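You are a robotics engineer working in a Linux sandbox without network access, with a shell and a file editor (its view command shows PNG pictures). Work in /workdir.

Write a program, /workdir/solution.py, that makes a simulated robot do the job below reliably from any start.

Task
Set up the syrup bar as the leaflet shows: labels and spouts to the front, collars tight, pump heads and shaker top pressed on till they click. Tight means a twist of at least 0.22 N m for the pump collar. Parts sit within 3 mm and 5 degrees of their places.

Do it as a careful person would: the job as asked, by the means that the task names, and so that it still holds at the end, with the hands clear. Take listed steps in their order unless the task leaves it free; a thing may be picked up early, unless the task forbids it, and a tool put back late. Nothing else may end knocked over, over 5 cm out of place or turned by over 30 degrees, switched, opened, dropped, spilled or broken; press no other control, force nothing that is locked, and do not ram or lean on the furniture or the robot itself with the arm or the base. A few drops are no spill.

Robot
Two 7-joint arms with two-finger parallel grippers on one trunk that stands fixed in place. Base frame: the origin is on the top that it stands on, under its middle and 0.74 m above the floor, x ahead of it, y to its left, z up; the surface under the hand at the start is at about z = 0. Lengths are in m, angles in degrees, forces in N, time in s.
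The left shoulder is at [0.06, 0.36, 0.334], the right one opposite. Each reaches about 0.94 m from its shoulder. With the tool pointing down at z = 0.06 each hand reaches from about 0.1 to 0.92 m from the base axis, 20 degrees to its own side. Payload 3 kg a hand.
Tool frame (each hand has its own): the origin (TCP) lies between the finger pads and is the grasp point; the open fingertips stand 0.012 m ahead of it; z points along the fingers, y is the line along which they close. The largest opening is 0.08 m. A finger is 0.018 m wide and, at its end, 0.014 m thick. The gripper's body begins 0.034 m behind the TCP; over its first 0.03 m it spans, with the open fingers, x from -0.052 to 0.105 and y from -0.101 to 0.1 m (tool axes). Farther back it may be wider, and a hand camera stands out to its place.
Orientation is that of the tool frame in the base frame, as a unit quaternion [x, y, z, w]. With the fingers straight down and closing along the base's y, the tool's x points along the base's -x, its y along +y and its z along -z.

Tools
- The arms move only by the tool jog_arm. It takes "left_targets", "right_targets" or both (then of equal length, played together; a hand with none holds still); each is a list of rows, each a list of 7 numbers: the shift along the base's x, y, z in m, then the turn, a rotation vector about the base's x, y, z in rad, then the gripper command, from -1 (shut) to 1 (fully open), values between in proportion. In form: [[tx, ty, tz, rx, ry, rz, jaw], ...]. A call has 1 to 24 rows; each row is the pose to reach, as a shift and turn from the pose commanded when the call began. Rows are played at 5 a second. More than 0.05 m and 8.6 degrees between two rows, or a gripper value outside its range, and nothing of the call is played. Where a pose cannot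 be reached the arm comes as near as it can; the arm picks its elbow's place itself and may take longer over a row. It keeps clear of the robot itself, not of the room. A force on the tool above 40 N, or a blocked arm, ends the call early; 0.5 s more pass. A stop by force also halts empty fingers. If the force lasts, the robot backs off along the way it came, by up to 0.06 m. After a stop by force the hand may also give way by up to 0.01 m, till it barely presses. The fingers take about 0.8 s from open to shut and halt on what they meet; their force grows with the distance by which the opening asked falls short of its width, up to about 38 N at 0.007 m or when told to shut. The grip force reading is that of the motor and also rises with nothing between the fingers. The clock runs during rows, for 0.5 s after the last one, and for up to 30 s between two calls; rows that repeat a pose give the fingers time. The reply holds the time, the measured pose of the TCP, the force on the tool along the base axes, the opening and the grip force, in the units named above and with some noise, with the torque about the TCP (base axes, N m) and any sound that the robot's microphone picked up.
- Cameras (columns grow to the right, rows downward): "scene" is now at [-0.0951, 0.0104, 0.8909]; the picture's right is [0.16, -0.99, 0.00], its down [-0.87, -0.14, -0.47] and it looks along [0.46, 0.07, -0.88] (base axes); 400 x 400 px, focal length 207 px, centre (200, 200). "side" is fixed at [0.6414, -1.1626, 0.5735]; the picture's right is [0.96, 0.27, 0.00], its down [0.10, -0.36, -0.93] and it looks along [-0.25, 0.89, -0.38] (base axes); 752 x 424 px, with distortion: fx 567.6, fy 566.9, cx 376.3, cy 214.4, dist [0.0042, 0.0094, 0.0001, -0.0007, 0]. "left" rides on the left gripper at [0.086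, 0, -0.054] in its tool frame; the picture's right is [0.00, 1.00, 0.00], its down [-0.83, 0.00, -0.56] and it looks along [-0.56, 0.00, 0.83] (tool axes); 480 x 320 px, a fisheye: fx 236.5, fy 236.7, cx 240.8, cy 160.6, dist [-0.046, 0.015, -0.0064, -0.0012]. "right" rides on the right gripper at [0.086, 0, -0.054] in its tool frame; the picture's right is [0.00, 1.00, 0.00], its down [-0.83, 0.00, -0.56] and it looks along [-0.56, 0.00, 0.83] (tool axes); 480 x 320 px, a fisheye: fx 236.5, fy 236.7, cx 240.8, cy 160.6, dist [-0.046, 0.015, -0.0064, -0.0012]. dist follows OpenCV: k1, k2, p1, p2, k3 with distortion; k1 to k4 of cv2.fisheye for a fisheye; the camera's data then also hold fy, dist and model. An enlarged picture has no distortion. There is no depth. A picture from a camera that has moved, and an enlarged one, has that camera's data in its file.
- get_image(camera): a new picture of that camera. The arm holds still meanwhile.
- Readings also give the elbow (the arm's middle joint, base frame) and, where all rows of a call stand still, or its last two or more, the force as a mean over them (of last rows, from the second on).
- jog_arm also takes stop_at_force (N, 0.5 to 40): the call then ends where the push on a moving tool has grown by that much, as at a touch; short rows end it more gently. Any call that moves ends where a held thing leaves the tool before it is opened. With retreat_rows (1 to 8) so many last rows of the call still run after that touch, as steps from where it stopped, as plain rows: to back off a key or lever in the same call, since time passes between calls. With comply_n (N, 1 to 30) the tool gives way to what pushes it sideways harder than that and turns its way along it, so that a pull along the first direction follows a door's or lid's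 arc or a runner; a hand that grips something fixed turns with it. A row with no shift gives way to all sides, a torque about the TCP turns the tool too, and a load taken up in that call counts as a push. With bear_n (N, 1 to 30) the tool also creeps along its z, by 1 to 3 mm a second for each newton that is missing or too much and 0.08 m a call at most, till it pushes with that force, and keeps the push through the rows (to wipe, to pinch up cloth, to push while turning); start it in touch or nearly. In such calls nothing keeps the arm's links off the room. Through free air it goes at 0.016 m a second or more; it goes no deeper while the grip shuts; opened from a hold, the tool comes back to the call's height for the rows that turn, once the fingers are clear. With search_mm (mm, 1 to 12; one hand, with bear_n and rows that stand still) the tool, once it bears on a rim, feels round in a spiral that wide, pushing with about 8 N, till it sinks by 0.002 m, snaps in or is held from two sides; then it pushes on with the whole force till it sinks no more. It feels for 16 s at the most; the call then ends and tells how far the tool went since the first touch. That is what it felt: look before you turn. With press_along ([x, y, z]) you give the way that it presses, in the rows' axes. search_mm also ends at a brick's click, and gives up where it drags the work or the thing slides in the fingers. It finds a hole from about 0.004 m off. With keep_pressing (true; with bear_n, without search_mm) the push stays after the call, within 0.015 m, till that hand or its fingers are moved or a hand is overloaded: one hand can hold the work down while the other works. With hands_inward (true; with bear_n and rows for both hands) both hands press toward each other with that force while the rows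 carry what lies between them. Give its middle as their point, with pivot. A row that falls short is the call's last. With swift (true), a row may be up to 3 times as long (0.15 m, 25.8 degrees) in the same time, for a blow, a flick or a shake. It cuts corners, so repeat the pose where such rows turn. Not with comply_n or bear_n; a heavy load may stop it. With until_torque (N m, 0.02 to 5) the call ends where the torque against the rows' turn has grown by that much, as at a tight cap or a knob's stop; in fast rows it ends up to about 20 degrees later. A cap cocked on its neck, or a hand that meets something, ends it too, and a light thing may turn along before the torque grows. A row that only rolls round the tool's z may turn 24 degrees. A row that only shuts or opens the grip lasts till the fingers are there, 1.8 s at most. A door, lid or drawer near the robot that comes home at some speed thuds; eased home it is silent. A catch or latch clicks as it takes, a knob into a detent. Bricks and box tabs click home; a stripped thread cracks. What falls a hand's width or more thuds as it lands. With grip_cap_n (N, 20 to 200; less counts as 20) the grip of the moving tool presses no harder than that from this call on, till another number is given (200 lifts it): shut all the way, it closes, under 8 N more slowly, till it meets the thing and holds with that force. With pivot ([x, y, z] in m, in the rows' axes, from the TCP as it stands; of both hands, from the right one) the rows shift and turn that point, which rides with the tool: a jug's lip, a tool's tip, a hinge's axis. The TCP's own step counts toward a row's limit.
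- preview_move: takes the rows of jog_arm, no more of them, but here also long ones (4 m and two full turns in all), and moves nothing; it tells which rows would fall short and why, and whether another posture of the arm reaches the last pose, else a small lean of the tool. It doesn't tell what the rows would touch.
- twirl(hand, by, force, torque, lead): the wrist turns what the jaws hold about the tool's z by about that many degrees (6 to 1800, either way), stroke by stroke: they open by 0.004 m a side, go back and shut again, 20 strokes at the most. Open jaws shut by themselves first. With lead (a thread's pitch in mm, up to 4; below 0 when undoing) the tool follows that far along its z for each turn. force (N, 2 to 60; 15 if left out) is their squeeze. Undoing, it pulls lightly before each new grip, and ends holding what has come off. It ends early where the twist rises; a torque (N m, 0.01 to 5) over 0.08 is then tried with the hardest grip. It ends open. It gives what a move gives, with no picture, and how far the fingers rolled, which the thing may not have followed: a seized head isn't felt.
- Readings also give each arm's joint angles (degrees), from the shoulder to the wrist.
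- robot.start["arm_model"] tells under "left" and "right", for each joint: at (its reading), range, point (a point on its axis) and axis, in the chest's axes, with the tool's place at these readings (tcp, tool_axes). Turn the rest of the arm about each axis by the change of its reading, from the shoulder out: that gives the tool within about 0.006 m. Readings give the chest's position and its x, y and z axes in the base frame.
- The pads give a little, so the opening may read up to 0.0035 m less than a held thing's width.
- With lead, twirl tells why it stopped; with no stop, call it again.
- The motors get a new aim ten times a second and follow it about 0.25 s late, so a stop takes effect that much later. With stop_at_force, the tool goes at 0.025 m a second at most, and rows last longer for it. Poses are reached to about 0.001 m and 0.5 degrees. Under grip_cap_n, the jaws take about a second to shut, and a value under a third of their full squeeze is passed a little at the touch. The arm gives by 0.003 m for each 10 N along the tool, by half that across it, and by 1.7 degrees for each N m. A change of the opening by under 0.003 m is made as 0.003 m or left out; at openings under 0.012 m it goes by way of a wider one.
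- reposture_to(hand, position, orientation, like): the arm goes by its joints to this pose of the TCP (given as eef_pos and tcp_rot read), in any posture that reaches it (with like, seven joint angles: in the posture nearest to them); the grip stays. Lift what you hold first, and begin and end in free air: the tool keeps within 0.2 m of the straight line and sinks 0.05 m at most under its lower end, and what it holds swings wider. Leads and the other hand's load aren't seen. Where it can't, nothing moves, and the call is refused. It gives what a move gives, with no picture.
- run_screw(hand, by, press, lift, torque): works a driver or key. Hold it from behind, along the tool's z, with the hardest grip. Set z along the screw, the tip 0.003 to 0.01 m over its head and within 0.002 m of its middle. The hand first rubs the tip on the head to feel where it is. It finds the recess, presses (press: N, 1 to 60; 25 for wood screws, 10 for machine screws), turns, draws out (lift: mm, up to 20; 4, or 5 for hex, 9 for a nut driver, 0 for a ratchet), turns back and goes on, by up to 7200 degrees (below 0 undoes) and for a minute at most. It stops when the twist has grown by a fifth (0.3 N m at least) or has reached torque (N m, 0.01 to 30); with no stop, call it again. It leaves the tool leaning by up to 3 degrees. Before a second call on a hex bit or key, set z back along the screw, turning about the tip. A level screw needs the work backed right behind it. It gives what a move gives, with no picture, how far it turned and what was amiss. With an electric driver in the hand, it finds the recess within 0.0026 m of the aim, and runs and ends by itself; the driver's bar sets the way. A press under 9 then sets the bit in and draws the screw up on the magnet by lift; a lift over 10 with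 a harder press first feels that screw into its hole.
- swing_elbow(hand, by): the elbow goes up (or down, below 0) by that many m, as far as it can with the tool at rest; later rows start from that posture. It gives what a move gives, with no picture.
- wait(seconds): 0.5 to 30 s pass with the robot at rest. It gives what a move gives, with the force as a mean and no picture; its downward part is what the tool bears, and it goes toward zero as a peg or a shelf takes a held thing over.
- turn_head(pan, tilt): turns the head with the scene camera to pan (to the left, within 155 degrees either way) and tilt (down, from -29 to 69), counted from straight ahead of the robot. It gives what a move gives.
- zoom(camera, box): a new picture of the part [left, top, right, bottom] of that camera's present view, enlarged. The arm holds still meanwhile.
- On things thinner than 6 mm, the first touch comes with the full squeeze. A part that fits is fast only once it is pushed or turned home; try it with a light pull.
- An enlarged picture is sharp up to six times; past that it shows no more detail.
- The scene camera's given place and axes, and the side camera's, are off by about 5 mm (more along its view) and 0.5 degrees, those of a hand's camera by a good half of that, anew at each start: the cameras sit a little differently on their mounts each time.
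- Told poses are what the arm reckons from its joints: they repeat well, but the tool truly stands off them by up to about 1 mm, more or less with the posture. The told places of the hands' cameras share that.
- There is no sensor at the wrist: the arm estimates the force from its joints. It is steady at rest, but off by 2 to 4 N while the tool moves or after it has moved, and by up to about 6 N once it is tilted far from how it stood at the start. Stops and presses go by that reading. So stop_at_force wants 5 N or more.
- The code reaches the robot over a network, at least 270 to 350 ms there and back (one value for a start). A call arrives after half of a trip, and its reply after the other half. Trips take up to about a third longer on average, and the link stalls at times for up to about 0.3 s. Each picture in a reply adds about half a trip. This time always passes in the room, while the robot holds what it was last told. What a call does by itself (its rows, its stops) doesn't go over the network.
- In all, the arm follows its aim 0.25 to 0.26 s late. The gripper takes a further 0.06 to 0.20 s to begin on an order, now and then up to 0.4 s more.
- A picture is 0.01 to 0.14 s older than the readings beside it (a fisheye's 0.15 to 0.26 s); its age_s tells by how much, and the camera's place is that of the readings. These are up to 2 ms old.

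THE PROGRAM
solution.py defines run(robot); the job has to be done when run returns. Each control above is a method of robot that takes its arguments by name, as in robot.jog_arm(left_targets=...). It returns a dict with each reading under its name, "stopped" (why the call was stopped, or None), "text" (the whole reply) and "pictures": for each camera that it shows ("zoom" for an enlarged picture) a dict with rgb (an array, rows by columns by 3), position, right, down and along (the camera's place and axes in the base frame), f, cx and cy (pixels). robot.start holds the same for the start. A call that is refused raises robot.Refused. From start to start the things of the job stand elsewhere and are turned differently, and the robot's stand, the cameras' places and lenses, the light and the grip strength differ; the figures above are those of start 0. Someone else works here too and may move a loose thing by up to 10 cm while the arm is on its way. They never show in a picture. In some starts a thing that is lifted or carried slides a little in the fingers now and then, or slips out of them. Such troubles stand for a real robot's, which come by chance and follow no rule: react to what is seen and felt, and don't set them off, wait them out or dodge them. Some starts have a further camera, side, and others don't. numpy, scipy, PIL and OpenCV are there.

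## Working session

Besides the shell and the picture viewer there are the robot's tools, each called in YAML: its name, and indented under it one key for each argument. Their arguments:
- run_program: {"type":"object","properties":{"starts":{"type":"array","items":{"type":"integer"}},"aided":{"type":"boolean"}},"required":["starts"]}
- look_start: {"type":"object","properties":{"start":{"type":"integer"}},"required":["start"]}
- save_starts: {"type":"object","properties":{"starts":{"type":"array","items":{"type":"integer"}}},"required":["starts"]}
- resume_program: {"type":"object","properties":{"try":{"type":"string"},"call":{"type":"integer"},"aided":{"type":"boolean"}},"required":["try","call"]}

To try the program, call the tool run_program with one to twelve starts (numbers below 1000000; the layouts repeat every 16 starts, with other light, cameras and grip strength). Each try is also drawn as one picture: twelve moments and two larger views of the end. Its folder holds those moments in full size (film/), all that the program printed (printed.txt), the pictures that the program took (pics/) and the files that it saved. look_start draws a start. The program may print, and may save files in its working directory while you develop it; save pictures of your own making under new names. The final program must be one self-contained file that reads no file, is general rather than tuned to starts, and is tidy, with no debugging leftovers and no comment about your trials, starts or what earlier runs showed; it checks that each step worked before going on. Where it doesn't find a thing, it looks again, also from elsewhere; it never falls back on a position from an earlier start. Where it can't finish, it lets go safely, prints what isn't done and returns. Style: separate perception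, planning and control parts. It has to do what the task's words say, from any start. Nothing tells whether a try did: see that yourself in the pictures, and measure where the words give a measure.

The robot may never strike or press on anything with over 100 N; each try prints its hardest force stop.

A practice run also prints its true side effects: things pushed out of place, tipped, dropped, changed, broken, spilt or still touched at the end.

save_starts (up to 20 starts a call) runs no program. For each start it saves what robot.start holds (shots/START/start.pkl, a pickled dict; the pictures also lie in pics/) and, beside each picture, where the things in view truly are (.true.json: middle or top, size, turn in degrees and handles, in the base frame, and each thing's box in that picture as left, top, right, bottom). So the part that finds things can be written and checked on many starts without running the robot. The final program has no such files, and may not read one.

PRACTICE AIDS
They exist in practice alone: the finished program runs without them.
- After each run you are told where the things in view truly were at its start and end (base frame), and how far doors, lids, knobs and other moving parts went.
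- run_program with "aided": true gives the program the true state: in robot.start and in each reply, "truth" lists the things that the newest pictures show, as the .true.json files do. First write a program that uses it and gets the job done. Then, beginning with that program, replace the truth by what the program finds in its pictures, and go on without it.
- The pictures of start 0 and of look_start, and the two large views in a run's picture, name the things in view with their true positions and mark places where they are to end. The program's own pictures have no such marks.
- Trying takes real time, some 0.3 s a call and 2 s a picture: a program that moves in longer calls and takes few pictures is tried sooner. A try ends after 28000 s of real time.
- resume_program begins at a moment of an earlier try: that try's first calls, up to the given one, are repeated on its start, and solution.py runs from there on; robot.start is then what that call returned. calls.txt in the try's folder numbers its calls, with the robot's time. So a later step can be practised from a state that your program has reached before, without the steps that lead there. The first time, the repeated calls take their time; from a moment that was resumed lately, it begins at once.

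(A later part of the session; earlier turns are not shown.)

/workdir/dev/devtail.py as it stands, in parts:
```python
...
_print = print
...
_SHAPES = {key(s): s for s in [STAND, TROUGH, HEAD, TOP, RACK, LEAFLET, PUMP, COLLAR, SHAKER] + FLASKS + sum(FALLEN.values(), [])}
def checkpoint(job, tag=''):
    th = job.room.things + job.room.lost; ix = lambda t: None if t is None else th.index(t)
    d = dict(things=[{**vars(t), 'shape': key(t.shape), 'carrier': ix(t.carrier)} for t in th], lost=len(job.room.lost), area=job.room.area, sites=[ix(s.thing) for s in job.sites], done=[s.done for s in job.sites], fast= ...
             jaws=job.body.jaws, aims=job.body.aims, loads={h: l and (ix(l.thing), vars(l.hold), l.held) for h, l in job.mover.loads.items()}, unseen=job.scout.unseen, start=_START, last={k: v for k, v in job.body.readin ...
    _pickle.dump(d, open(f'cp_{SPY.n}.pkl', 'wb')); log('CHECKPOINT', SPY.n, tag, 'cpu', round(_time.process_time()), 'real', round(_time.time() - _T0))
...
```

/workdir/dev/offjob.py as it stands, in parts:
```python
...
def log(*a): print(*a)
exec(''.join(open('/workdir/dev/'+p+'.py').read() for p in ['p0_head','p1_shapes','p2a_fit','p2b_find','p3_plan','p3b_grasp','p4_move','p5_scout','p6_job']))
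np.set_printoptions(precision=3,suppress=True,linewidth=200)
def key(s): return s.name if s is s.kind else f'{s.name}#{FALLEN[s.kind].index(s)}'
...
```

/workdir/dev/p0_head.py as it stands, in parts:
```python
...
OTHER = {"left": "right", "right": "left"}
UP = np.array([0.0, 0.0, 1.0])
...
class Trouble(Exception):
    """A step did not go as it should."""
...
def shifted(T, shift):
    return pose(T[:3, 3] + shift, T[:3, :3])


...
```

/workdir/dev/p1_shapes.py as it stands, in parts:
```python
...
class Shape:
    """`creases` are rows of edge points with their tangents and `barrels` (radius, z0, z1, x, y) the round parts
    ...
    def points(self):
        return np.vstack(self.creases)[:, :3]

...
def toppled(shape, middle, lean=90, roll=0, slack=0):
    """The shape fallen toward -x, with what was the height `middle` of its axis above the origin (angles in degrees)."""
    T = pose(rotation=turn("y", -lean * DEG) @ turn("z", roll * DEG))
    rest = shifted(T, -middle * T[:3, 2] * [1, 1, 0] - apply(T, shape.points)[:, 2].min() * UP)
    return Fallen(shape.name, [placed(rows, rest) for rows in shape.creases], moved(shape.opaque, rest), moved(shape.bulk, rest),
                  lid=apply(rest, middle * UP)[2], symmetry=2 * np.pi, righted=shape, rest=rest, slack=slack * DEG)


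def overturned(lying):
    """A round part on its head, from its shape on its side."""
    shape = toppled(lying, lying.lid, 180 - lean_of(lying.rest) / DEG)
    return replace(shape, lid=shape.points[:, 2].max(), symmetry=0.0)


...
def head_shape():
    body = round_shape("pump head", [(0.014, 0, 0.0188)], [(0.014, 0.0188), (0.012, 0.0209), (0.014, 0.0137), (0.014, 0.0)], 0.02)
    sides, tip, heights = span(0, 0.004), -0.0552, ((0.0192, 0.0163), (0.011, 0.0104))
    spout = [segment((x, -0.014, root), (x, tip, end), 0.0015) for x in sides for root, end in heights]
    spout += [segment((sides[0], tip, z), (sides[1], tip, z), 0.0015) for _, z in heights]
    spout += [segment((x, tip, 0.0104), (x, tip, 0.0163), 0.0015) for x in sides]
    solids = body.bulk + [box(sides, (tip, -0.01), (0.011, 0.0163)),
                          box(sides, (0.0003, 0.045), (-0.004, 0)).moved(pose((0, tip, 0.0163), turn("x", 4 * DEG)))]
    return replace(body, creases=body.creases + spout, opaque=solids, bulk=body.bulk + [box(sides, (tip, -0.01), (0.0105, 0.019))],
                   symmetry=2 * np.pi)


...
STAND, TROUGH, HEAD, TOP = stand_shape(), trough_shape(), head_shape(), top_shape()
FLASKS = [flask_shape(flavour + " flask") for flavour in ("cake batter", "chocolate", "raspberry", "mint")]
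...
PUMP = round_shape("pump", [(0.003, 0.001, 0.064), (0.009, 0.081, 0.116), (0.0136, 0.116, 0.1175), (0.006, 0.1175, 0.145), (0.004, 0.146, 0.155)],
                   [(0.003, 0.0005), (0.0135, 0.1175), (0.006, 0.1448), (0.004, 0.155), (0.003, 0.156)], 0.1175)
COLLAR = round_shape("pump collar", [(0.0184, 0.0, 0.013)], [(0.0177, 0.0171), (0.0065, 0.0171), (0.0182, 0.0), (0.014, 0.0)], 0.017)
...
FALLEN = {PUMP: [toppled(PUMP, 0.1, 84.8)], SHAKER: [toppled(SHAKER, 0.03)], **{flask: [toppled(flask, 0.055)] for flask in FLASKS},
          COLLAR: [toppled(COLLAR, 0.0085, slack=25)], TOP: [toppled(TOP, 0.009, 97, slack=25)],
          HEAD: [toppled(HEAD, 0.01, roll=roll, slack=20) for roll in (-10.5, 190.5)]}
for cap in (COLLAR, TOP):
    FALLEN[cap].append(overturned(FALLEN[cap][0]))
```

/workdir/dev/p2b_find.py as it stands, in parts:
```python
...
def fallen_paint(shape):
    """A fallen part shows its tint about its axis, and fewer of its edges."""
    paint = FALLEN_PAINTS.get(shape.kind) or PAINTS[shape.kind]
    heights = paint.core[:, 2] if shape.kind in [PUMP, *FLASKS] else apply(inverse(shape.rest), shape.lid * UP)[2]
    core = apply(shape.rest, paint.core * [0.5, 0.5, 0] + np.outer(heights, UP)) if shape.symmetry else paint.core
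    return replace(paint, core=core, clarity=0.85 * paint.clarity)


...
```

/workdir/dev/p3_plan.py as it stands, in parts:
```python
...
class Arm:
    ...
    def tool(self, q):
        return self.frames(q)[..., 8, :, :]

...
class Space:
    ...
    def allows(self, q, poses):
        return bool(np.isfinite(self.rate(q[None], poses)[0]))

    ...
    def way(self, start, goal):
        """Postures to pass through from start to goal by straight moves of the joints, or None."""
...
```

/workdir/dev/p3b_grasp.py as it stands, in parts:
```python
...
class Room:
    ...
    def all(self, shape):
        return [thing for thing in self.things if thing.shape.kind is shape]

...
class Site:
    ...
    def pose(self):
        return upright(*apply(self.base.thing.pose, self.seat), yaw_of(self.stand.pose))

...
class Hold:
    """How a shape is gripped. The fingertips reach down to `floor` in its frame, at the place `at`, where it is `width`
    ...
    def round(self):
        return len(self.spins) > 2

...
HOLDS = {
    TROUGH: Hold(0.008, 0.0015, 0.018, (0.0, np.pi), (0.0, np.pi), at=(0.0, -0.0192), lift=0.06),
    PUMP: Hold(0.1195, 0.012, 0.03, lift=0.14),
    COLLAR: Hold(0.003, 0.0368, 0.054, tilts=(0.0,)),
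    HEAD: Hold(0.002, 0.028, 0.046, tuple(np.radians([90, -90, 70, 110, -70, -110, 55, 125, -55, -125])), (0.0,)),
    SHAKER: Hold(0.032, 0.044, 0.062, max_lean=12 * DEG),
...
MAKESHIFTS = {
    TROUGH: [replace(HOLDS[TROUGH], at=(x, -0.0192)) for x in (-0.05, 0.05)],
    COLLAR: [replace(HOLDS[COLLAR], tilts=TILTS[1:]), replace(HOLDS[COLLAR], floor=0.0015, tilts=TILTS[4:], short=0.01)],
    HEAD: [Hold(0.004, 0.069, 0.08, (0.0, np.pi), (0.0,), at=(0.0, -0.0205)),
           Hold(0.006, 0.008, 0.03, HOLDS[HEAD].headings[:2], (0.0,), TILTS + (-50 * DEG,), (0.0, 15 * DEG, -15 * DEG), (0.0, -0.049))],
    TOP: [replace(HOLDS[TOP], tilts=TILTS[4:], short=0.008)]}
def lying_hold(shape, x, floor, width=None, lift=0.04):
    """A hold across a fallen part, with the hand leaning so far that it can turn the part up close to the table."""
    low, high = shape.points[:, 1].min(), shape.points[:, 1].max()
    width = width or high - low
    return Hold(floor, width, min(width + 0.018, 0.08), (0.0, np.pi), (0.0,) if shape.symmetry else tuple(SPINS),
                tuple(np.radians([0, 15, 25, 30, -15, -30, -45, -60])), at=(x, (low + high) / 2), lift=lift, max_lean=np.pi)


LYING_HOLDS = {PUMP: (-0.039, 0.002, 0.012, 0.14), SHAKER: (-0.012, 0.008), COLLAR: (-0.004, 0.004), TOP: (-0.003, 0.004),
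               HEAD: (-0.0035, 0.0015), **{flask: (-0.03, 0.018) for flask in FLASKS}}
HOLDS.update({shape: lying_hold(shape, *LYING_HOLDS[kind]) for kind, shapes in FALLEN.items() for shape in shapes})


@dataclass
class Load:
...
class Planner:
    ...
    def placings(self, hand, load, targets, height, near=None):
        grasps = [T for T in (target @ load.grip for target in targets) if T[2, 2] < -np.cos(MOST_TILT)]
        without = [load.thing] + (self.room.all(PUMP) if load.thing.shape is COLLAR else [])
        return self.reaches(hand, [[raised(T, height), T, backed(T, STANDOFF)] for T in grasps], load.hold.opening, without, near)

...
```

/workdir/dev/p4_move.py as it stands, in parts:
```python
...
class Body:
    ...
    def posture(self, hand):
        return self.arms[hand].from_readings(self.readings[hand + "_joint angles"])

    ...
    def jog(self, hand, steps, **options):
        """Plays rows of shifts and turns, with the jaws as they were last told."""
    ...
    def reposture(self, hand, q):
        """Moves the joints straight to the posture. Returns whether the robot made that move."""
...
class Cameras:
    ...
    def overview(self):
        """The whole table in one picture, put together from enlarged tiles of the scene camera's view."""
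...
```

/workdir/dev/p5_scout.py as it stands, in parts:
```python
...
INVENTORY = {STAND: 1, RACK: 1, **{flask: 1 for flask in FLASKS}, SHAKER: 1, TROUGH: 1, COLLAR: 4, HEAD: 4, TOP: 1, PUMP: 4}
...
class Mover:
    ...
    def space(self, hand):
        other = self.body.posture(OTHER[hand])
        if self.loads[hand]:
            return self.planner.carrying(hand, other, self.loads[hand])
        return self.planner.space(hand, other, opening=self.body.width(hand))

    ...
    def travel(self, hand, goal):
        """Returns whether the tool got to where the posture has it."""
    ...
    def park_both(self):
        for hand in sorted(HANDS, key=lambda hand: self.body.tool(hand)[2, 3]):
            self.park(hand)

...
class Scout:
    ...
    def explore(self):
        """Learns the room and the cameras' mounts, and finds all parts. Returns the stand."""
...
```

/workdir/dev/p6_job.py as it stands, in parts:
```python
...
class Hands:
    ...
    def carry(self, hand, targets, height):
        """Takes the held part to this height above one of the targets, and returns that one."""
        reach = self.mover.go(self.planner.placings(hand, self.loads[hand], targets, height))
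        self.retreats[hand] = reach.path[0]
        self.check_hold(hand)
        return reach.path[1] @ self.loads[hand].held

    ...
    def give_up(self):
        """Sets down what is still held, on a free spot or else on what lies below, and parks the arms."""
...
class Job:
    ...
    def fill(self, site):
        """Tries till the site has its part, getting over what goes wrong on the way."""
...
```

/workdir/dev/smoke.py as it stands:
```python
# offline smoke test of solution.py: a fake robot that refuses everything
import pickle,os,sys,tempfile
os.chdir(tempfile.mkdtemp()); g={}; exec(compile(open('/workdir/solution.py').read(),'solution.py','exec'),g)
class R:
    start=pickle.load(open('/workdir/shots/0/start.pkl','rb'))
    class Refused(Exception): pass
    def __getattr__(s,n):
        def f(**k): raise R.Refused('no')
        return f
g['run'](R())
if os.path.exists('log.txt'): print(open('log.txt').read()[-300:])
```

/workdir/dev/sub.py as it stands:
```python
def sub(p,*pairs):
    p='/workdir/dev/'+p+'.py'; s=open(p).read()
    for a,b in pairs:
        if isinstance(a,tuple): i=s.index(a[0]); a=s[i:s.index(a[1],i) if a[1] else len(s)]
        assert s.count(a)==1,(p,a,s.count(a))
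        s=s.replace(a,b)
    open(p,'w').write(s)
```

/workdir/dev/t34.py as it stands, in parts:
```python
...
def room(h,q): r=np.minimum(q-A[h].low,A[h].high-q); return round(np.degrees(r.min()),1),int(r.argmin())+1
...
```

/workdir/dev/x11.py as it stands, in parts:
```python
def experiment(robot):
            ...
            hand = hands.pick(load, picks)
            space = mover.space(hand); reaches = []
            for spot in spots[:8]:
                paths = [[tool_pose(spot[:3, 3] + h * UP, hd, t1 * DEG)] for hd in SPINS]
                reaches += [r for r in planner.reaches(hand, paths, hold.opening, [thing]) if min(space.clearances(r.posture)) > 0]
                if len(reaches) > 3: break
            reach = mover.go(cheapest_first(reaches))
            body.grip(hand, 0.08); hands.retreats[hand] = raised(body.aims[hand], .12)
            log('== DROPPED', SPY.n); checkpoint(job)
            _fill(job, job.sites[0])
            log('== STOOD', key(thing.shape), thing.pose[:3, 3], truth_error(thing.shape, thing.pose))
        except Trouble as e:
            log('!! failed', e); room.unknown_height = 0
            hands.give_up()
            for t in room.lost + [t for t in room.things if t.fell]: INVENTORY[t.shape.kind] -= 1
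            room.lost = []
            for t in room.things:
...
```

```bash
cd /workdir && export OMP_NUM_THREADS=1 OPENBLAS_NUM_THREADS=1 && python3 - <<'E'
exec(open('/workdir/dev/sub.py').read())
sub('p1_shapes',
 ('''    """A round part on its head, from its shape on its side."""''','''    """A part on its head, from its shape on its side."""'''),
 ('''lid=shape.points[:, 2].max(), symmetry=0.0)''','''lid=shape.points[:, 2].max(), symmetry=2 * np.pi * (shape.kind is HEAD))'''),
 ('''[(0.014, 0.0188), (0.012, 0.0209), (0.014, 0.0137), (0.014, 0.0)], 0.02)''','''
                       [(0.014, 0.0188), (0.012, 0.0209), (0.014, 0.0137), (0.014, 0.0), (0.0046, 0.0)], 0.02)'''),
 ('''for cap in (COLLAR, TOP):
    FALLEN[cap].append(overturned(FALLEN[cap][0]))''','''for on_its_side in (FALLEN[COLLAR][0], FALLEN[TOP][0], toppled(HEAD, 0.01)):
    FALLEN[on_its_side.kind].append(overturned(on_its_side))'''))
sub('p2b_find',('''np.outer(heights, UP)) if shape.symmetry else paint.core''','''np.outer(heights, UP)) if shape.righted is shape.kind else paint.core'''))
sub('p3b_grasp',('''HOLDS.update({shape: lying_hold(shape, *LYING_HOLDS[kind]) for kind, shapes in FALLEN.items() for shape in shapes})
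''','''HOLDS.update({shape: lying_hold(shape, *LYING_HOLDS[kind]) for kind, shapes in FALLEN.items() for shape in shapes})
MAKESHIFTS.update({shape: [Hold(0.003, np.ptp(shape.points[:, 0]), 0.046, HOLDS[HEAD].headings[:2], (0.0,))]
                   for shape in FALLEN[HEAD] + FALLEN[COLLAR][:1] + FALLEN[TOP][:1]})
'''))
sub('devtail',('''def key(s): return s.name if s is s.kind else f'{s.name}#{FALLEN[s.kind].index(s)}\'''','''def key(s): return s.name if s is s.kind else f'{s.name}#{FALLEN[s.kind].index(s) if s in FALLEN[s.kind] else 0}\''''),
 ('''def checkpoint(job, tag=''):''','''_SHAPES['x'] = Shape('x', HEAD.creases, HEAD.opaque, HEAD.bulk)
def checkpoint(job, tag=''):'''))
E
sed -i 's/\[(0.014, 0, 0.0188)\], $/[(0.014, 0, 0.0188)],/' dev/p1_shapes.py
cat > dev/x12.py <<'E'

def experiment(robot):
    import random
    job = Job(robot); job.explore(); room, planner, hands, body, scout, mover = job.room, job.planner, job.hands, job.body, job.scout, job.mover
    rng = random.Random(int(abs(room.all(STAND)[0].pose[1, 3]) * 1e6)); armed = [False]; carry = hands.carry; outcomes = []
    def dropping(hand, targets, height):
        if not armed[0]: return carry(hand, targets, height)
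        armed[0] = False
        reach = planner.placings(hand, mover.loads[hand], targets, height)[0]
        mover.travel(OTHER[hand], reach.park)
        arm, q0 = body.arms[hand], body.posture(hand); way = mover.space(hand).way(q0, reach.posture)
        if way is None: return carry(hand, targets, height)
        qs = np.vstack([a + np.linspace(0, 1, 60)[:, None] * (b - a) for a, b in zip([q0] + list(way), way)])
        P = arm.tool(qs)[:, :3, 3]; s = np.r_[0, np.cumsum(np.linalg.norm(np.diff(P, axis=0), axis=1))]
        d = min(rng.uniform(.01, .12), .5 * s[-1]); k = np.searchsorted(s, d)
        for q in list(way)[:k // 60] + [qs[k]]: body.reposture(hand, q)
        steps = np.array([[np.interp(d + .035 * i, s, P[:, j]) for j in range(3)] for i in (1, 2, 3)]) - P[k]
        if not mover.space(hand).allows(body.posture(hand), [shifted(body.aims[hand], v) for v in steps]): steps = 0 * steps
        body.jaws[hand] = mover.loads[hand].hold.width + .02
        body.jog(hand, np.hstack([steps, 0 * steps])); log('== DROPPED', SPY.n, key(mover.loads[hand].thing.shape), (P[k] * 1000).round()); outcomes.append(key(mover.loads[hand].thing.shape)[:9])
        raise Trouble('injected')
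    hands.carry = dropping
    for site in job.sites:
        if not site.base.thing: continue
        armed[0] = rng.random() < (.3 if site.shape in FLASKS + [PUMP] else .6)
        try: job.fill(site)
        except Trouble as e:
            log('== FAILED', e); room.unknown_height = 0; outcomes.append('FAIL'); checkpoint(job)
            hands.give_up(); scout.cameras.overview()
            for t in room.lost + [t for t in room.things if t.fell]: INVENTORY[t.shape.kind] -= 1
            room.lost = []
            for t in room.things:
                if t.fell: t.shape, t.fell = Shape('x', t.shape.creases, t.shape.opaque, t.shape.bulk), False
    mover.park_both(); scout.cameras.overview(); _print(outcomes)
E
python3 dev/build.py dev x12 && python3 dev/smoke.py | tail -3; cat dev/offjob.py; cat dev/t35.py; cat dev/ov.py; cat dev/lib.py | head -60
```

```text
REAL 0 cpu 1

# offline job from a checkpoint
import pickle,time,sys
def log(*a): print(*a)
exec(''.join(open('/workdir/dev/'+p+'.py').read() for p in ['p0_head','p1_shapes','p2a_fit','p2b_find','p3_plan','p3b_grasp','p4_move','p5_scout','p6_job']))
np.set_printoptions(precision=3,suppress=True,linewidth=200)
def key(s): return s.name if s is s.kind else f'{s.name}#{FALLEN[s.kind].index(s)}'
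_SHAPES = {key(s): s for s in [STAND, TROUGH, HEAD, TOP, RACK, LEAFLET, PUMP, COLLAR, SHAKER] + FLASKS + sum(FALLEN.values(), [])}
def restore(path):
    d = pickle.load(open(path, 'rb'))
    class R: start=d['start']
    job = Job(R); job.body.readings = dict(d['last']); job.body.jaws = d['jaws']; job.body.aims = d['aims']; job.room.area = d['area']; job.scout.cameras.mounts = d['mounts']; job.scout.unseen = d['unseen']
    for t in d['things']:
        job.room.things.append(Thing(_SHAPES[t['shape']], t['pose'])); vars(job.room.things[-1]).update({k: v for k, v in t.items() if k != 'shape'})
    th = job.room.things; job.sites = leaflet_steps(job.room.all(STAND)[0])
    for t in th: t.carrier = None if t.carrier is None else th[t.carrier]
    k = len(th) - d['lost']; job.room.things, job.room.lost = th[:k], th[k:]
    for s, i in zip(job.sites, d['sites']): s.thing = None if i is None else th[i]
    job.mover.loads.update({h: l and Load(th[l[0]], Hold(**l[1]), l[2]) for h, l in d['loads'].items()})
    return job
def setq(job,hand,q):
    b=job.body; a=b.arms[hand]; T=a.tool(q)
    b.readings={**b.readings,hand+'_joint angles':a.to_readings(q),hand+'_eef_pos':T[:3,3],hand+'_tcp_rot':Rotation.from_matrix(T[:3,:3]).as_quat()}
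    b.aims[hand]=T
# spot a fallen kind in logged wide pictures: t35.py RUN KIND from to x y
exec(open('/workdir/dev/fitlib.py').read())
def pictures(run,a,b):
    cps=sorted((int(p.split('_')[-1][:-4]),p) for p in glob.glob(f'/workdir/runs/{run}/cp_*.pkl'))
    job=restore([p for n,p in cps if n<=a][-1])
    for d in run_pics(run):
        if a<=d['n']<=b and d['camera']!='scene':
            job.body.readings={**job.body.readings,**{k:d[k] for k in d if k[:4] in('left','righ') and k!='right'}}
            p=Picture(d,d['camera'],job.scout.cameras.mounts[d['camera']],job.body.hand_shadow(d['camera'])+job.room.blockers()); p.n=d['n']; yield job,p
if __name__=='__main__':
  ims=[]
  for arg in sys.argv[2:]:
    run,a,b,x,y=arg.split(':'); kind=_SHAPES[sys.argv[1]]
    for job,p in pictures(run,int(a),int(b)):
        ray=p.pose[:3,:3]@np.r_[(p.size/2-p.centre)/p.focal,1]; pt=p.eye-ray*p.eye[2]/ray[2]
        area=np.column_stack([pt[:2]-.18,pt[:2]+.18]); im=bright(p.rgb).copy(); t0=time.time()
        R=sorted(((sc,T,s) for s in FALLEN[kind] for sc,T in spot(s,p,area,1,job.room.bulk())[:3]),key=lambda r:-r[0])
        print(run[9:],p.n,pt[:2].round(2),[f'{sc:.2f}@{np.linalg.norm(T[:2,3]-(float(x),float(y)))*1000:.0f}' for sc,T,s in R],f'{time.time()-t0:.0f}s')
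        for (sc,T,s),col in zip(R[:2],((0,255,0),(255,0,0))):
            for u in Outline(s,T,p).uv: cv2.circle(im,tuple(u.astype(int)),0,col,-1)
        ims.append(label(im,f'{run[9:]} {p.n}'))
  save('a.png',grid(ims[:9],3))
# ov.py RUN:n[:kind] ... overlays of logged fits (green = fit, red = before)
exec(open('/workdir/dev/fitlib.py').read())
ims=[]
for a in sys.argv[1:]:
    run,n,*k=a.split(':')
    f=fits(run,lambda f:f['n']==int(n) and (not k or f['kind']==k[0]))[0]; p=f['pic']; S=f['S']
    if f.get('looks'): S=COLLARED_PUMP
    uv=Outline(S,f['fit'],p,True).uv; lo,hi=uv.min(0),uv.max(0); c=(lo+hi)/2; r=max((hi-lo).max()*.62,60); k=250/r
    M=np.array([[k,0,250-k*c[0]],[0,k,250-k*c[1]]]); im=cv2.warpAffine(bright(p.rgb),M,(500,500),flags=cv2.INTER_CUBIC)
    for T,col in ((f['T'],(255,0,0)),(f['fit'],(0,255,0))):
        for u in Outline(S,T,p).uv: cv2.circle(im,tuple(((u*k+M[:,2])*4).astype(int)),3,col,-1,shift=2)
    ims.append(label(im,a[4:]+' %.2f'%f['support']))
save('a.png',grid(ims,3))
import numpy as np, cv2, json, pickle, glob
def load_pic(path):
    j=json.load(open(path[:-4]+'.json'))
    for k in ('position','right','down','along','dist'):
        if k in j: j[k]=np.array(j[k],float)
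    j['rgb']=cv2.imread(path)[...,::-1].copy()
    return j
def proj(p,X):
    X=np.asarray(X,float); d=X-p['position']
    x=d@p['right']; y=d@p['down']; z=d@p['along']
    f=p['f']; fy=p.get('fy',f)
    if p.get('model')=='fisheye':
        r=np.hypot(x,y)+1e-12; th=np.arctan2(r,z); k=p['dist']; t2=th*th
        td=th*(1+t2*(k[0]+t2*(k[1]+t2*(k[2]+t2*k[3]))))
        return np.stack([p['cx']+f*td*x/r,p['cy']+fy*td*y/r],-1)
    return np.stack([p['cx']+f*x/z,p['cy']+fy*y/z],-1)
def ortho(p,z=0,xr=(-0.2,0.9),yr=(-0.8,0.95),res=0.003):
    xs=np.arange(xr[1],xr[0],-res); ys=np.arange(yr[1],yr[0],-res)
    X,Y=np.meshgrid(xs,ys,indexing='ij')
    uv=proj(p,np.stack([X,Y,np.full_like(X,z)],-1)).astype(np.float32)
    return cv2.remap(p['rgb'],uv[...,0]-.5,uv[...,1]-.5,cv2.INTER_LINEAR)
def truth(s):
    return json.load(open(f'/workdir/shots/{s%16}/pics/000_scene.true.json'))['things']
def save(name,rgb): cv2.imwrite('/workdir/v/'+name,np.ascontiguousarray(rgb[...,::-1]))
def grid(ims,n):
    h=max(i.shape[0] for i in ims); w=max(i.shape[1] for i in ims)
    ims=[cv2.copyMakeBorder(i,0,h-i.shape[0],0,w-i.shape[1],cv2.BORDER_CONSTANT) for i in ims]
    while len(ims)%n: ims.append(np.zeros_like(ims[0]))
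    return np.vstack([np.hstack(ims[i:i+n]) for i in range(0,len(ims),n)])
def run_pics(run):
    meta=pickle.load(open(f'/workdir/runs/{run}/pics.pkl','rb'))
    files=[f for f in sorted(glob.glob(f'/workdir/runs/{run}/pics/*.png'),key=lambda f:int(f.split('/')[-1].split('_')[0])) if not f.split('/')[-1].startswith('000_')]
    out=[]; files=[f for f in files if 'zoom' in f][-len(meta):]
    for m,f in zip(meta,files):
        p=load_pic(f); assert np.allclose(p['position'],m['position'],atol=1e-3),f; p.update({k:v for k,v in m.items() if k not in p}); p['file']=f; out.append(p)
    return out
def bright(im,g=0.7): return (255*(np.clip(im/np.percentile(im,99.5),0,1))**g).astype(np.uint8)
def label(im,t): im=np.ascontiguousarray(im); cv2.putText(im,str(t),(4,16),0,0.55,(0,255,255),1); return im
def stitched(run):
    P=run_pics(run); t=P[2:10]; d=dict(t[0]); d['rgb']=np.vstack([np.hstack([p['rgb'] for p in t[4*j:4*j+4]]) for j in (0,1)]); return d,P
```

run_program:
  starts: [128,129,130,131,132,133,134,135]
  aided: true

```text
start 128: the program ran to its end; ended at 1791 s after 698 calls; force stops 0; side effects: none; picture: runs/033_start128/film.png
truly, at the start (base frame, m): syrup stand middle [0.432, 0.036, 0.022], turned -90.0 degrees; drip trough middle [0.323, 0.049, 0.01], turned -90.0 degrees; cake batter syrup flask middle [0.605, 0.294, 0.068], turned 87.0 degrees; pump middle [0.488, -0.254, 0.084], turned -92.0 degrees; chocolate syrup flask middle [0.335, 0.304, 0.068], turned 155.0 degrees; pump middle [0.486, -0.306, 0.084], turned -92.0 degrees; raspberry syrup flask middle [0.313, 0.541, 0.068], turned 54.0 degrees; pump middle [0.485, -0.358, 0.084], turned -92.0 degrees; mint syrup flask middle [0.101, 0.201, 0.068], turned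 -18.0 degrees; pump middle [0.483, -0.41, 0.084], turned -92.0 degrees; sprinkle shaker middle [0.418, 0.443, 0.034], turned -180.0 degrees; pump collar middle [0.208, -0.178, 0.009], turned -122.0 degrees; pump head middle [0.353, -0.217, 0.011], turned -10.0 degrees; pump collar middle [0.258, -0.303, 0.009], turned -68.0 degrees; pump head middle [0.384, -0.378, 0.011], turned 140.0 degrees; pump collar middle [0.179, -0.299, 0.009], turned -75.0 degrees
truly, at the end (base frame, m): syrup stand middle [0.432, 0.036, 0.022], turned -90.0 degrees; drip trough middle [0.399, 0.075, 0.026], turned -90.0 degrees; cake batter syrup flask middle [0.458, 0.188, 0.084], turned -90.0 degrees; pump middle [0.459, 0.188, 0.113], turned -60.0 degrees; chocolate syrup flask middle [0.458, 0.112, 0.084], turned -89.0 degrees; pump middle [0.457, 0.112, 0.113], turned -29.0 degrees; raspberry syrup flask middle [0.458, 0.037, 0.084], turned -90.0 degrees; pump middle [0.458, 0.036, 0.113], turned -30.0 degrees; mint syrup flask middle [0.457, -0.041, 0.084], turned -91.0 degrees; pump middle [0.589, -0.465, 0.01], turned 48.0 degrees; sprinkle shaker middle [0.457, -0.117, 0.05], turned 60.0 degrees; pump collar middle [0.458, 0.188, 0.147], turned -12.0 degrees; pump head middle [0.437, 0.037, 0.191], turned -91.0 degrees; pump collar middle [0.458, 0.112, 0.147], turned 5.0 degrees; pump head middle [0.384, -0.378, 0.011], turned 140.0 degrees; pump collar middle [0.458, 0.037, 0.147], turned -166.0 degrees
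['cake batt', 'pump', 'FAIL', 'pump coll', 'pump coll', 'pump coll', 'shaker to']

start 129: the program ran to its end; ended at 2483 s after 1063 calls; force stops 0; side effects: none; picture: runs/033_start129/film.png
truly, at the start (base frame, m): syrup stand middle [0.387, -0.157, 0.022], turned -89.0 degrees; drip trough middle [0.269, -0.099, 0.01], turned -87.0 degrees; cake batter syrup flask middle [0.112, 0.227, 0.068], turned -179.0 degrees; pump middle [0.536, -0.434, 0.084], turned -119.0 degrees; chocolate syrup flask middle [0.483, 0.3, 0.068], turned 24.0 degrees; pump middle [0.511, -0.48, 0.084], turned -119.0 degrees; raspberry syrup flask middle [0.478, 0.111, 0.068], turned -178.0 degrees; pump middle [0.486, -0.525, 0.084], turned -119.0 degrees; mint syrup flask middle [0.19, -0.003, 0.068], turned -14.0 degrees; pump middle [0.461, -0.571, 0.084], turned -119.0 degrees; sprinkle shaker middle [0.235, 0.3, 0.034], turned 130.0 degrees; pump collar middle [0.19, -0.337, 0.009], turned -99.0 degrees; pump head middle [0.335, -0.4, 0.011], turned 70.0 degrees; pump collar middle [0.241, -0.42, 0.009], turned -69.0 degrees; pump head middle [0.365, -0.509, 0.011], turned 27.0 degrees; pump collar middle [0.169, -0.524, 0.009], turned 147.0 degrees
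truly, at the end (base frame, m): syrup stand middle [0.387, -0.157, 0.022], turned -89.0 degrees; drip trough middle [0.353, -0.12, 0.026], turned -88.0 degrees; cake batter syrup flask middle [0.41, -0.004, 0.084], turned -90.0 degrees; pump middle [0.409, -0.004, 0.113], turned -90.0 degrees; chocolate syrup flask middle [0.412, -0.08, 0.084], turned -89.0 degrees; pump middle [0.411, -0.08, 0.113], turned -89.0 degrees; raspberry syrup flask middle [0.413, -0.156, 0.084], turned -88.0 degrees; pump middle [0.412, -0.156, 0.113], turned -58.0 degrees; mint syrup flask middle [0.415, -0.232, 0.084], turned -89.0 degrees; pump middle [0.416, -0.23, 0.113], turned -88.0 degrees; sprinkle shaker middle [0.416, -0.308, 0.05], turned 101.0 degrees; pump collar middle [0.19, -0.337, 0.009], turned -99.0 degrees; pump head middle [0.39, -0.08, 0.191], turned -88.0 degrees; pump collar middle [0.277, -0.35, 0.009], turned 165.0 degrees; pump head middle [0.392, -0.156, 0.191], turned -88.0 degrees; pump collar middle [0.413, -0.156, 0.147], turned -156.0 degrees
['pump coll', 'pump coll', 'FAIL', 'pump coll', 'FAIL', 'pump head']

start 130: the program ran to its end; ended at 3495 s after 1283 calls; force stops 0; side effects: none; picture: runs/033_start130/film.png
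truly, at the start (base frame, m): syrup stand middle [0.397, 0.147, 0.022], turned -90.0 degrees; drip trough middle [0.231, 0.184, 0.01], turned -83.0 degrees; cake batter syrup flask middle [0.55, 0.5, 0.068], turned 56.0 degrees; pump middle [0.496, -0.153, 0.084], turned -100.0 degrees; chocolate syrup flask middle [0.218, 0.638, 0.068], turned -21.0 degrees; pump middle [0.487, -0.204, 0.084], turned -100.0 degrees; raspberry syrup flask middle [0.457, 0.556, 0.068], turned 134.0 degrees; pump middle [0.478, -0.256, 0.084], turned -100.0 degrees; mint syrup flask middle [0.385, 0.416, 0.068], turned 37.0 degrees; pump middle [0.47, -0.307, 0.084], turned -100.0 degrees; sprinkle shaker middle [0.336, 0.574, 0.034], turned -115.0 degrees; pump collar middle [0.198, -0.012, 0.009], turned -179.0 degrees; pump head middle [0.364, -0.109, 0.011], turned 97.0 degrees; pump collar middle [0.185, -0.143, 0.009], turned -108.0 degrees; pump head middle [0.365, -0.197, 0.011], turned -7.0 degrees; pump collar middle [0.26, -0.16, 0.009], turned -89.0 degrees
truly, at the end (base frame, m): syrup stand middle [0.397, 0.147, 0.022], turned -90.0 degrees; drip trough middle [0.363, 0.186, 0.026], turned -90.0 degrees; cake batter syrup flask middle [0.421, 0.299, 0.084], turned -89.0 degrees; pump middle [0.422, 0.299, 0.113], turned -119.0 degrees; chocolate syrup flask middle [0.422, 0.224, 0.084], turned -90.0 degrees; pump middle [0.518, 0.016, 0.01], turned -20.0 degrees; raspberry syrup flask middle [0.422, 0.147, 0.084], turned -89.0 degrees; pump middle [0.496, -0.154, 0.084], turned -85.0 degrees; mint syrup flask middle [0.423, 0.071, 0.084], turned -89.0 degrees; pump middle [0.423, 0.07, 0.113], turned -59.0 degrees; sprinkle shaker middle [0.423, -0.004, 0.05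], turned -160.0 degrees; pump collar middle [0.421, 0.299, 0.147], turned 8.0 degrees; pump head middle [0.519, 0.468, 0.011], turned 57.0 degrees; pump collar middle [0.185, -0.143, 0.009], turned -108.0 degrees; pump head middle [0.403, 0.07, 0.191], turned -90.0 degrees; pump collar middle [0.423, 0.071, 0.147], turned -95.0 degrees
['drip trou', 'pump', 'FAIL', 'pump', 'FAIL', 'pump coll', 'pump coll', 'pump head', 'sprinkle ']

start 131: the program ran to its end; ended at 5111 s after 1885 calls; force stops 0; side effects: none; picture: runs/033_start131/film.png
truly, at the start (base frame, m): syrup stand middle [0.392, -0.154, 0.022], turned 90.0 degrees; drip trough middle [0.24, -0.112, 0.01], turned -93.0 degrees; cake batter syrup flask middle [0.362, 0.198, 0.068], turned -29.0 degrees; pump middle [0.49, -0.406, 0.084], turned -95.0 degrees; chocolate syrup flask middle [0.118, -0.083, 0.068], turned 83.0 degrees; pump middle [0.486, -0.458, 0.084], turned -95.0 degrees; raspberry syrup flask middle [0.466, 0.236, 0.068], turned 20.0 degrees; pump middle [0.481, -0.51, 0.084], turned -95.0 degrees; mint syrup flask middle [0.133, 0.005, 0.068], turned 171.0 degrees; pump middle [0.477, -0.562, 0.084], turned -95.0 degrees; sprinkle shaker middle [0.366, 0.34, 0.034], turned -82.0 degrees; pump collar middle [0.28, -0.384, 0.009], turned -101.0 degrees; pump head middle [0.403, -0.448, 0.011], turned -7.0 degrees; pump collar middle [0.188, -0.458, 0.009], turned -57.0 degrees; pump head middle [0.333, -0.483, 0.011], turned -121.0 degrees; pump collar middle [0.208, -0.534, 0.009], turned -98.0 degrees
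truly, at the end (base frame, m): syrup stand middle [0.392, -0.154, 0.022], turned 91.0 degrees; drip trough middle [0.426, -0.191, 0.026], turned -90.0 degrees; cake batter syrup flask middle [0.367, -0.306, 0.084], turned 91.0 degrees; pump middle [0.428, -0.275, 0.036], turned -176.0 degrees; chocolate syrup flask middle [0.368, -0.23, 0.084], turned 91.0 degrees; pump middle [0.368, -0.307, 0.113], turned -90.0 degrees; raspberry syrup flask middle [0.367, -0.154, 0.084], turned 90.0 degrees; pump middle [0.5, -0.149, 0.01], turned 167.0 degrees; mint syrup flask middle [0.365, -0.078, 0.084], turned 90.0 degrees; pump middle [0.481, -0.509, 0.084], turned -80.0 degrees; sprinkle shaker middle [0.365, -0.002, 0.05], turned 128.0 degrees; pump collar middle [0.367, -0.306, 0.147], turned 69.0 degrees; pump head middle [0.42, 0.187, 0.011], turned 91.0 degrees; pump collar middle [0.188, -0.458, 0.009], turned -57.0 degrees; pump head middle [0.19, -0.09, 0.011], turned 149.0 degrees; pump collar middle [0.208, -0.534, 0.009], turned -98.0 degrees
['pump', 'pump', 'FAIL', 'pump', 'FAIL', 'FAIL', 'pump coll', 'pump head', 'FAIL']

start 132: the program ran to its end; ended at 2581 s after 933 calls; force stops 0; side effects: none; picture: runs/033_start132/film.png
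truly, at the start (base frame, m): syrup stand middle [0.435, -0.06, 0.022], turned -92.0 degrees; drip trough middle [0.296, -0.017, 0.01], turned -93.0 degrees; cake batter syrup flask middle [0.456, 0.334, 0.068], turned 88.0 degrees; pump middle [0.469, -0.329, 0.084], turned -96.0 degrees; chocolate syrup flask middle [0.494, 0.224, 0.068], turned -153.0 degrees; pump middle [0.463, -0.381, 0.084], turned -96.0 degrees; raspberry syrup flask middle [0.5, 0.438, 0.068], turned -49.0 degrees; pump middle [0.458, -0.433, 0.084], turned -96.0 degrees; mint syrup flask middle [0.343, 0.293, 0.068], turned 107.0 degrees; pump middle [0.453, -0.484, 0.084], turned -96.0 degrees; sprinkle shaker middle [0.327, 0.408, 0.034], turned -61.0 degrees; pump collar middle [0.185, -0.288, 0.009], turned -116.0 degrees; pump head middle [0.351, -0.298, 0.011], turned 111.0 degrees; pump collar middle [0.248, -0.316, 0.009], turned -99.0 degrees; pump head middle [0.355, -0.383, 0.011], turned 33.0 degrees; pump collar middle [0.206, -0.429, 0.009], turned -69.0 degrees
truly, at the end (base frame, m): syrup stand middle [0.435, -0.06, 0.022], turned -92.0 degrees; drip trough middle [0.402, -0.02, 0.026], turned -92.0 degrees; cake batter syrup flask middle [0.465, 0.091, 0.084], turned -91.0 degrees; pump middle [0.465, 0.091, 0.113], turned -29.0 degrees; chocolate syrup flask middle [0.462, 0.016, 0.084], turned -91.0 degrees; pump middle [0.462, 0.016, 0.113], turned -34.0 degrees; raspberry syrup flask middle [0.461, -0.061, 0.084], turned -93.0 degrees; pump middle [0.46, -0.061, 0.113], turned -63.0 degrees; mint syrup flask middle [0.458, -0.137, 0.084], turned -91.0 degrees; pump middle [0.458, -0.137, 0.113], turned -62.0 degrees; sprinkle shaker middle [0.455, -0.212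, 0.05], turned -70.0 degrees; pump collar middle [0.465, 0.091, 0.147], turned -74.0 degrees; pump head middle [0.44, -0.06, 0.191], turned -92.0 degrees; pump collar middle [0.458, -0.137, 0.147], turned -115.0 degrees; pump head middle [0.438, -0.137, 0.191], turned -92.0 degrees; pump collar middle [0.462, 0.016, 0.147], turned 156.0 degrees
['drip trou', 'cake batt', 'chocolate', 'mint flas', 'pump coll', 'pump coll', 'pump head', 'pump head', 'pump head', 'sprinkle ', 'shaker to']

start 133: the program ran to its end; ended at 3683 s after 1048 calls; force stops 0; side effects: none; picture: runs/033_start133/film.png
truly, at the start (base frame, m): syrup stand middle [0.38, -0.05, 0.022], turned -89.0 degrees; drip trough middle [0.508, 0.027, 0.01], turned -99.0 degrees; cake batter syrup flask middle [0.436, 0.244, 0.068], turned -175.0 degrees; pump middle [0.482, -0.354, 0.084], turned -105.0 degrees; chocolate syrup flask middle [0.506, 0.471, 0.068], turned 173.0 degrees; pump middle [0.468, -0.405, 0.084], turned -105.0 degrees; raspberry syrup flask middle [0.498, 0.348, 0.068], turned -135.0 degrees; pump middle [0.455, -0.455, 0.084], turned -105.0 degrees; mint syrup flask middle [0.208, 0.011, 0.068], turned 123.0 degrees; pump middle [0.442, -0.505, 0.084], turned -105.0 degrees; sprinkle shaker middle [0.23, 0.412, 0.034], turned -48.0 degrees; pump collar middle [0.168, -0.248, 0.009], turned 109.0 degrees; pump head middle [0.328, -0.306, 0.011], turned -11.0 degrees; pump collar middle [0.227, -0.219, 0.009], turned -91.0 degrees; pump head middle [0.349, -0.401, 0.011], turned -20.0 degrees; pump collar middle [0.232, -0.449, 0.009], turned -94.0 degrees
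truly, at the end (base frame, m): syrup stand middle [0.38, -0.05, 0.022], turned -89.0 degrees; drip trough middle [0.346, -0.013, 0.026], turned -90.0 degrees; cake batter syrup flask middle [0.404, 0.103, 0.084], turned -90.0 degrees; pump middle [0.403, 0.103, 0.113], turned -61.0 degrees; chocolate syrup flask middle [0.404, 0.027, 0.084], turned -90.0 degrees; pump middle [0.388, -0.358, 0.019], turned 87.0 degrees; raspberry syrup flask middle [0.406, -0.05, 0.084], turned -88.0 degrees; pump middle [0.405, -0.05, 0.113], turned -58.0 degrees; mint syrup flask middle [0.406, -0.126, 0.084], turned -90.0 degrees; pump middle [0.406, -0.126, 0.113], turned -62.0 degrees; sprinkle shaker middle [0.35, -0.464, 0.022], turned 96.0 degrees; pump collar middle [0.406, -0.05, 0.147], turned 155.0 degrees; pump head middle [0.385, -0.05, 0.191], turned -89.0 degrees; pump collar middle [0.404, 0.103, 0.147], turned -10.0 degrees; pump head middle [0.328, -0.387, 0.011], turned -63.0 degrees; pump collar middle [0.406, -0.126, 0.147], turned 14.0 degrees
['chocolate', 'raspberry', 'mint flas', 'pump', 'FAIL', 'pump coll', 'pump coll', 'pump head', 'FAIL', 'sprinkle ', 'FAIL']

start 134: the program ran to its end; ended at 6295 s after 2527 calls; force stops 0; side effects: none; picture: runs/033_start134/film.png
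truly, at the start (base frame, m): syrup stand middle [0.367, -0.011, 0.022], turned -87.0 degrees; drip trough middle [0.174, -0.002, 0.01], turned 54.0 degrees; cake batter syrup flask middle [0.355, 0.255, 0.068], turned -160.0 degrees; pump middle [0.416, -0.355, 0.084], turned -62.0 degrees; chocolate syrup flask middle [0.583, 0.41, 0.068], turned -24.0 degrees; pump middle [0.441, -0.401, 0.084], turned -62.0 degrees; raspberry syrup flask middle [0.489, 0.021, 0.068], turned 53.0 degrees; pump middle [0.465, -0.447, 0.084], turned -62.0 degrees; mint syrup flask middle [0.513, 0.26, 0.068], turned -8.0 degrees; pump middle [0.49, -0.493, 0.084], turned -62.0 degrees; sprinkle shaker middle [0.346, 0.335, 0.034], turned -76.0 degrees; pump collar middle [0.136, -0.214, 0.009], turned 123.0 degrees; pump head middle [0.311, -0.269, 0.011], turned -3.0 degrees; pump collar middle [0.223, -0.34, 0.009], turned -136.0 degrees; pump head middle [0.328, -0.381, 0.011], turned -6.0 degrees; pump collar middle [0.227, -0.413, 0.009], turned -62.0 degrees
truly, at the end (base frame, m): syrup stand middle [0.367, -0.011, 0.022], turned -87.0 degrees; drip trough middle [0.276, 0.039, 0.01], turned 91.0 degrees; cake batter syrup flask middle [0.384, 0.142, 0.084], turned -87.0 degrees; pump middle [0.384, 0.142, 0.113], turned -117.0 degrees; chocolate syrup flask middle [0.389, 0.066, 0.084], turned -86.0 degrees; pump middle [0.389, 0.067, 0.113], turned -28.0 degrees; raspberry syrup flask middle [0.393, -0.011, 0.084], turned -87.0 degrees; pump middle [0.393, -0.011, 0.113], turned -27.0 degrees; mint syrup flask middle [0.397, -0.087, 0.084], turned -87.0 degrees; pump middle [0.397, -0.087, 0.113], turned -29.0 degrees; sprinkle shaker middle [0.4, -0.162, 0.05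], turned 37.0 degrees; pump collar middle [0.384, 0.142, 0.147], turned -161.0 degrees; pump head middle [0.373, -0.012, 0.191], turned -87.0 degrees; pump collar middle [0.389, 0.066, 0.147], turned 133.0 degrees; pump head middle [0.376, -0.088, 0.191], turned -87.0 degrees; pump collar middle [0.393, -0.011, 0.147], turned -177.0 degrees
['drip trou', 'FAIL', 'pump coll', 'pump coll', 'pump coll', 'pump head', 'FAIL', 'pump head', 'sprinkle ', 'shaker to']

start 135: the program ran to its end; ended at 4002 s after 1550 calls; force stops 0; side effects: none; picture: runs/033_start135/film.png
truly, at the start (base frame, m): syrup stand middle [0.389, 0.16, 0.022], turned -90.0 degrees; drip trough middle [0.179, 0.23, 0.01], turned -89.0 degrees; cake batter syrup flask middle [0.506, 0.184, 0.068], turned -155.0 degrees; pump middle [0.43, -0.134, 0.084], turned -58.0 degrees; chocolate syrup flask middle [0.274, 0.189, 0.068], turned -130.0 degrees; pump middle [0.457, -0.179, 0.084], turned -58.0 degrees; raspberry syrup flask middle [0.331, 0.42, 0.068], turned -6.0 degrees; pump middle [0.485, -0.223, 0.084], turned -58.0 degrees; mint syrup flask middle [0.193, 0.654, 0.068], turned -87.0 degrees; pump middle [0.512, -0.267, 0.084], turned -58.0 degrees; sprinkle shaker middle [0.367, 0.597, 0.034], turned -129.0 degrees; pump collar middle [0.233, -0.081, 0.009], turned -65.0 degrees; pump head middle [0.336, -0.086, 0.011], turned 5.0 degrees; pump collar middle [0.152, -0.124, 0.009], turned -118.0 degrees; pump head middle [0.322, -0.19, 0.011], turned -19.0 degrees; pump collar middle [0.196, -0.207, 0.009], turned -69.0 degrees
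truly, at the end (base frame, m): syrup stand middle [0.389, 0.16, 0.022], turned -90.0 degrees; drip trough middle [0.241, 0.268, 0.01], turned -117.0 degrees; cake batter syrup flask middle [0.414, 0.312, 0.084], turned -90.0 degrees; pump middle [0.526, 0.09, 0.01], turned 145.0 degrees; chocolate syrup flask middle [0.263, 0.246, 0.045], turned -96.0 degrees; pump middle [0.415, 0.16, 0.113], turned -32.0 degrees; raspberry syrup flask middle [0.415, 0.16, 0.084], turned -91.0 degrees; pump middle [0.415, 0.083, 0.113], turned 0.0 degrees; mint syrup flask middle [0.416, 0.083, 0.084], turned -90.0 degrees; pump middle [0.512, -0.267, 0.084], turned -58.0 degrees; sprinkle shaker middle [0.415, 0.008, 0.05], turned 39.0 degrees; pump collar middle [0.415, 0.16, 0.147], turned -16.0 degrees; pump head middle [0.394, 0.16, 0.191], turned -90.0 degrees; pump collar middle [0.416, 0.083, 0.147], turned -97.0 degrees; pump head middle [0.395, 0.083, 0.191], turned -90.0 degrees; pump collar middle [0.196, -0.207, 0.009], turned -69.0 degrees
['drip trou', 'FAIL', 'chocolate', 'FAIL', 'raspberry', 'pump', 'FAIL', 'pump coll', 'pump coll', 'sprinkle ']
```

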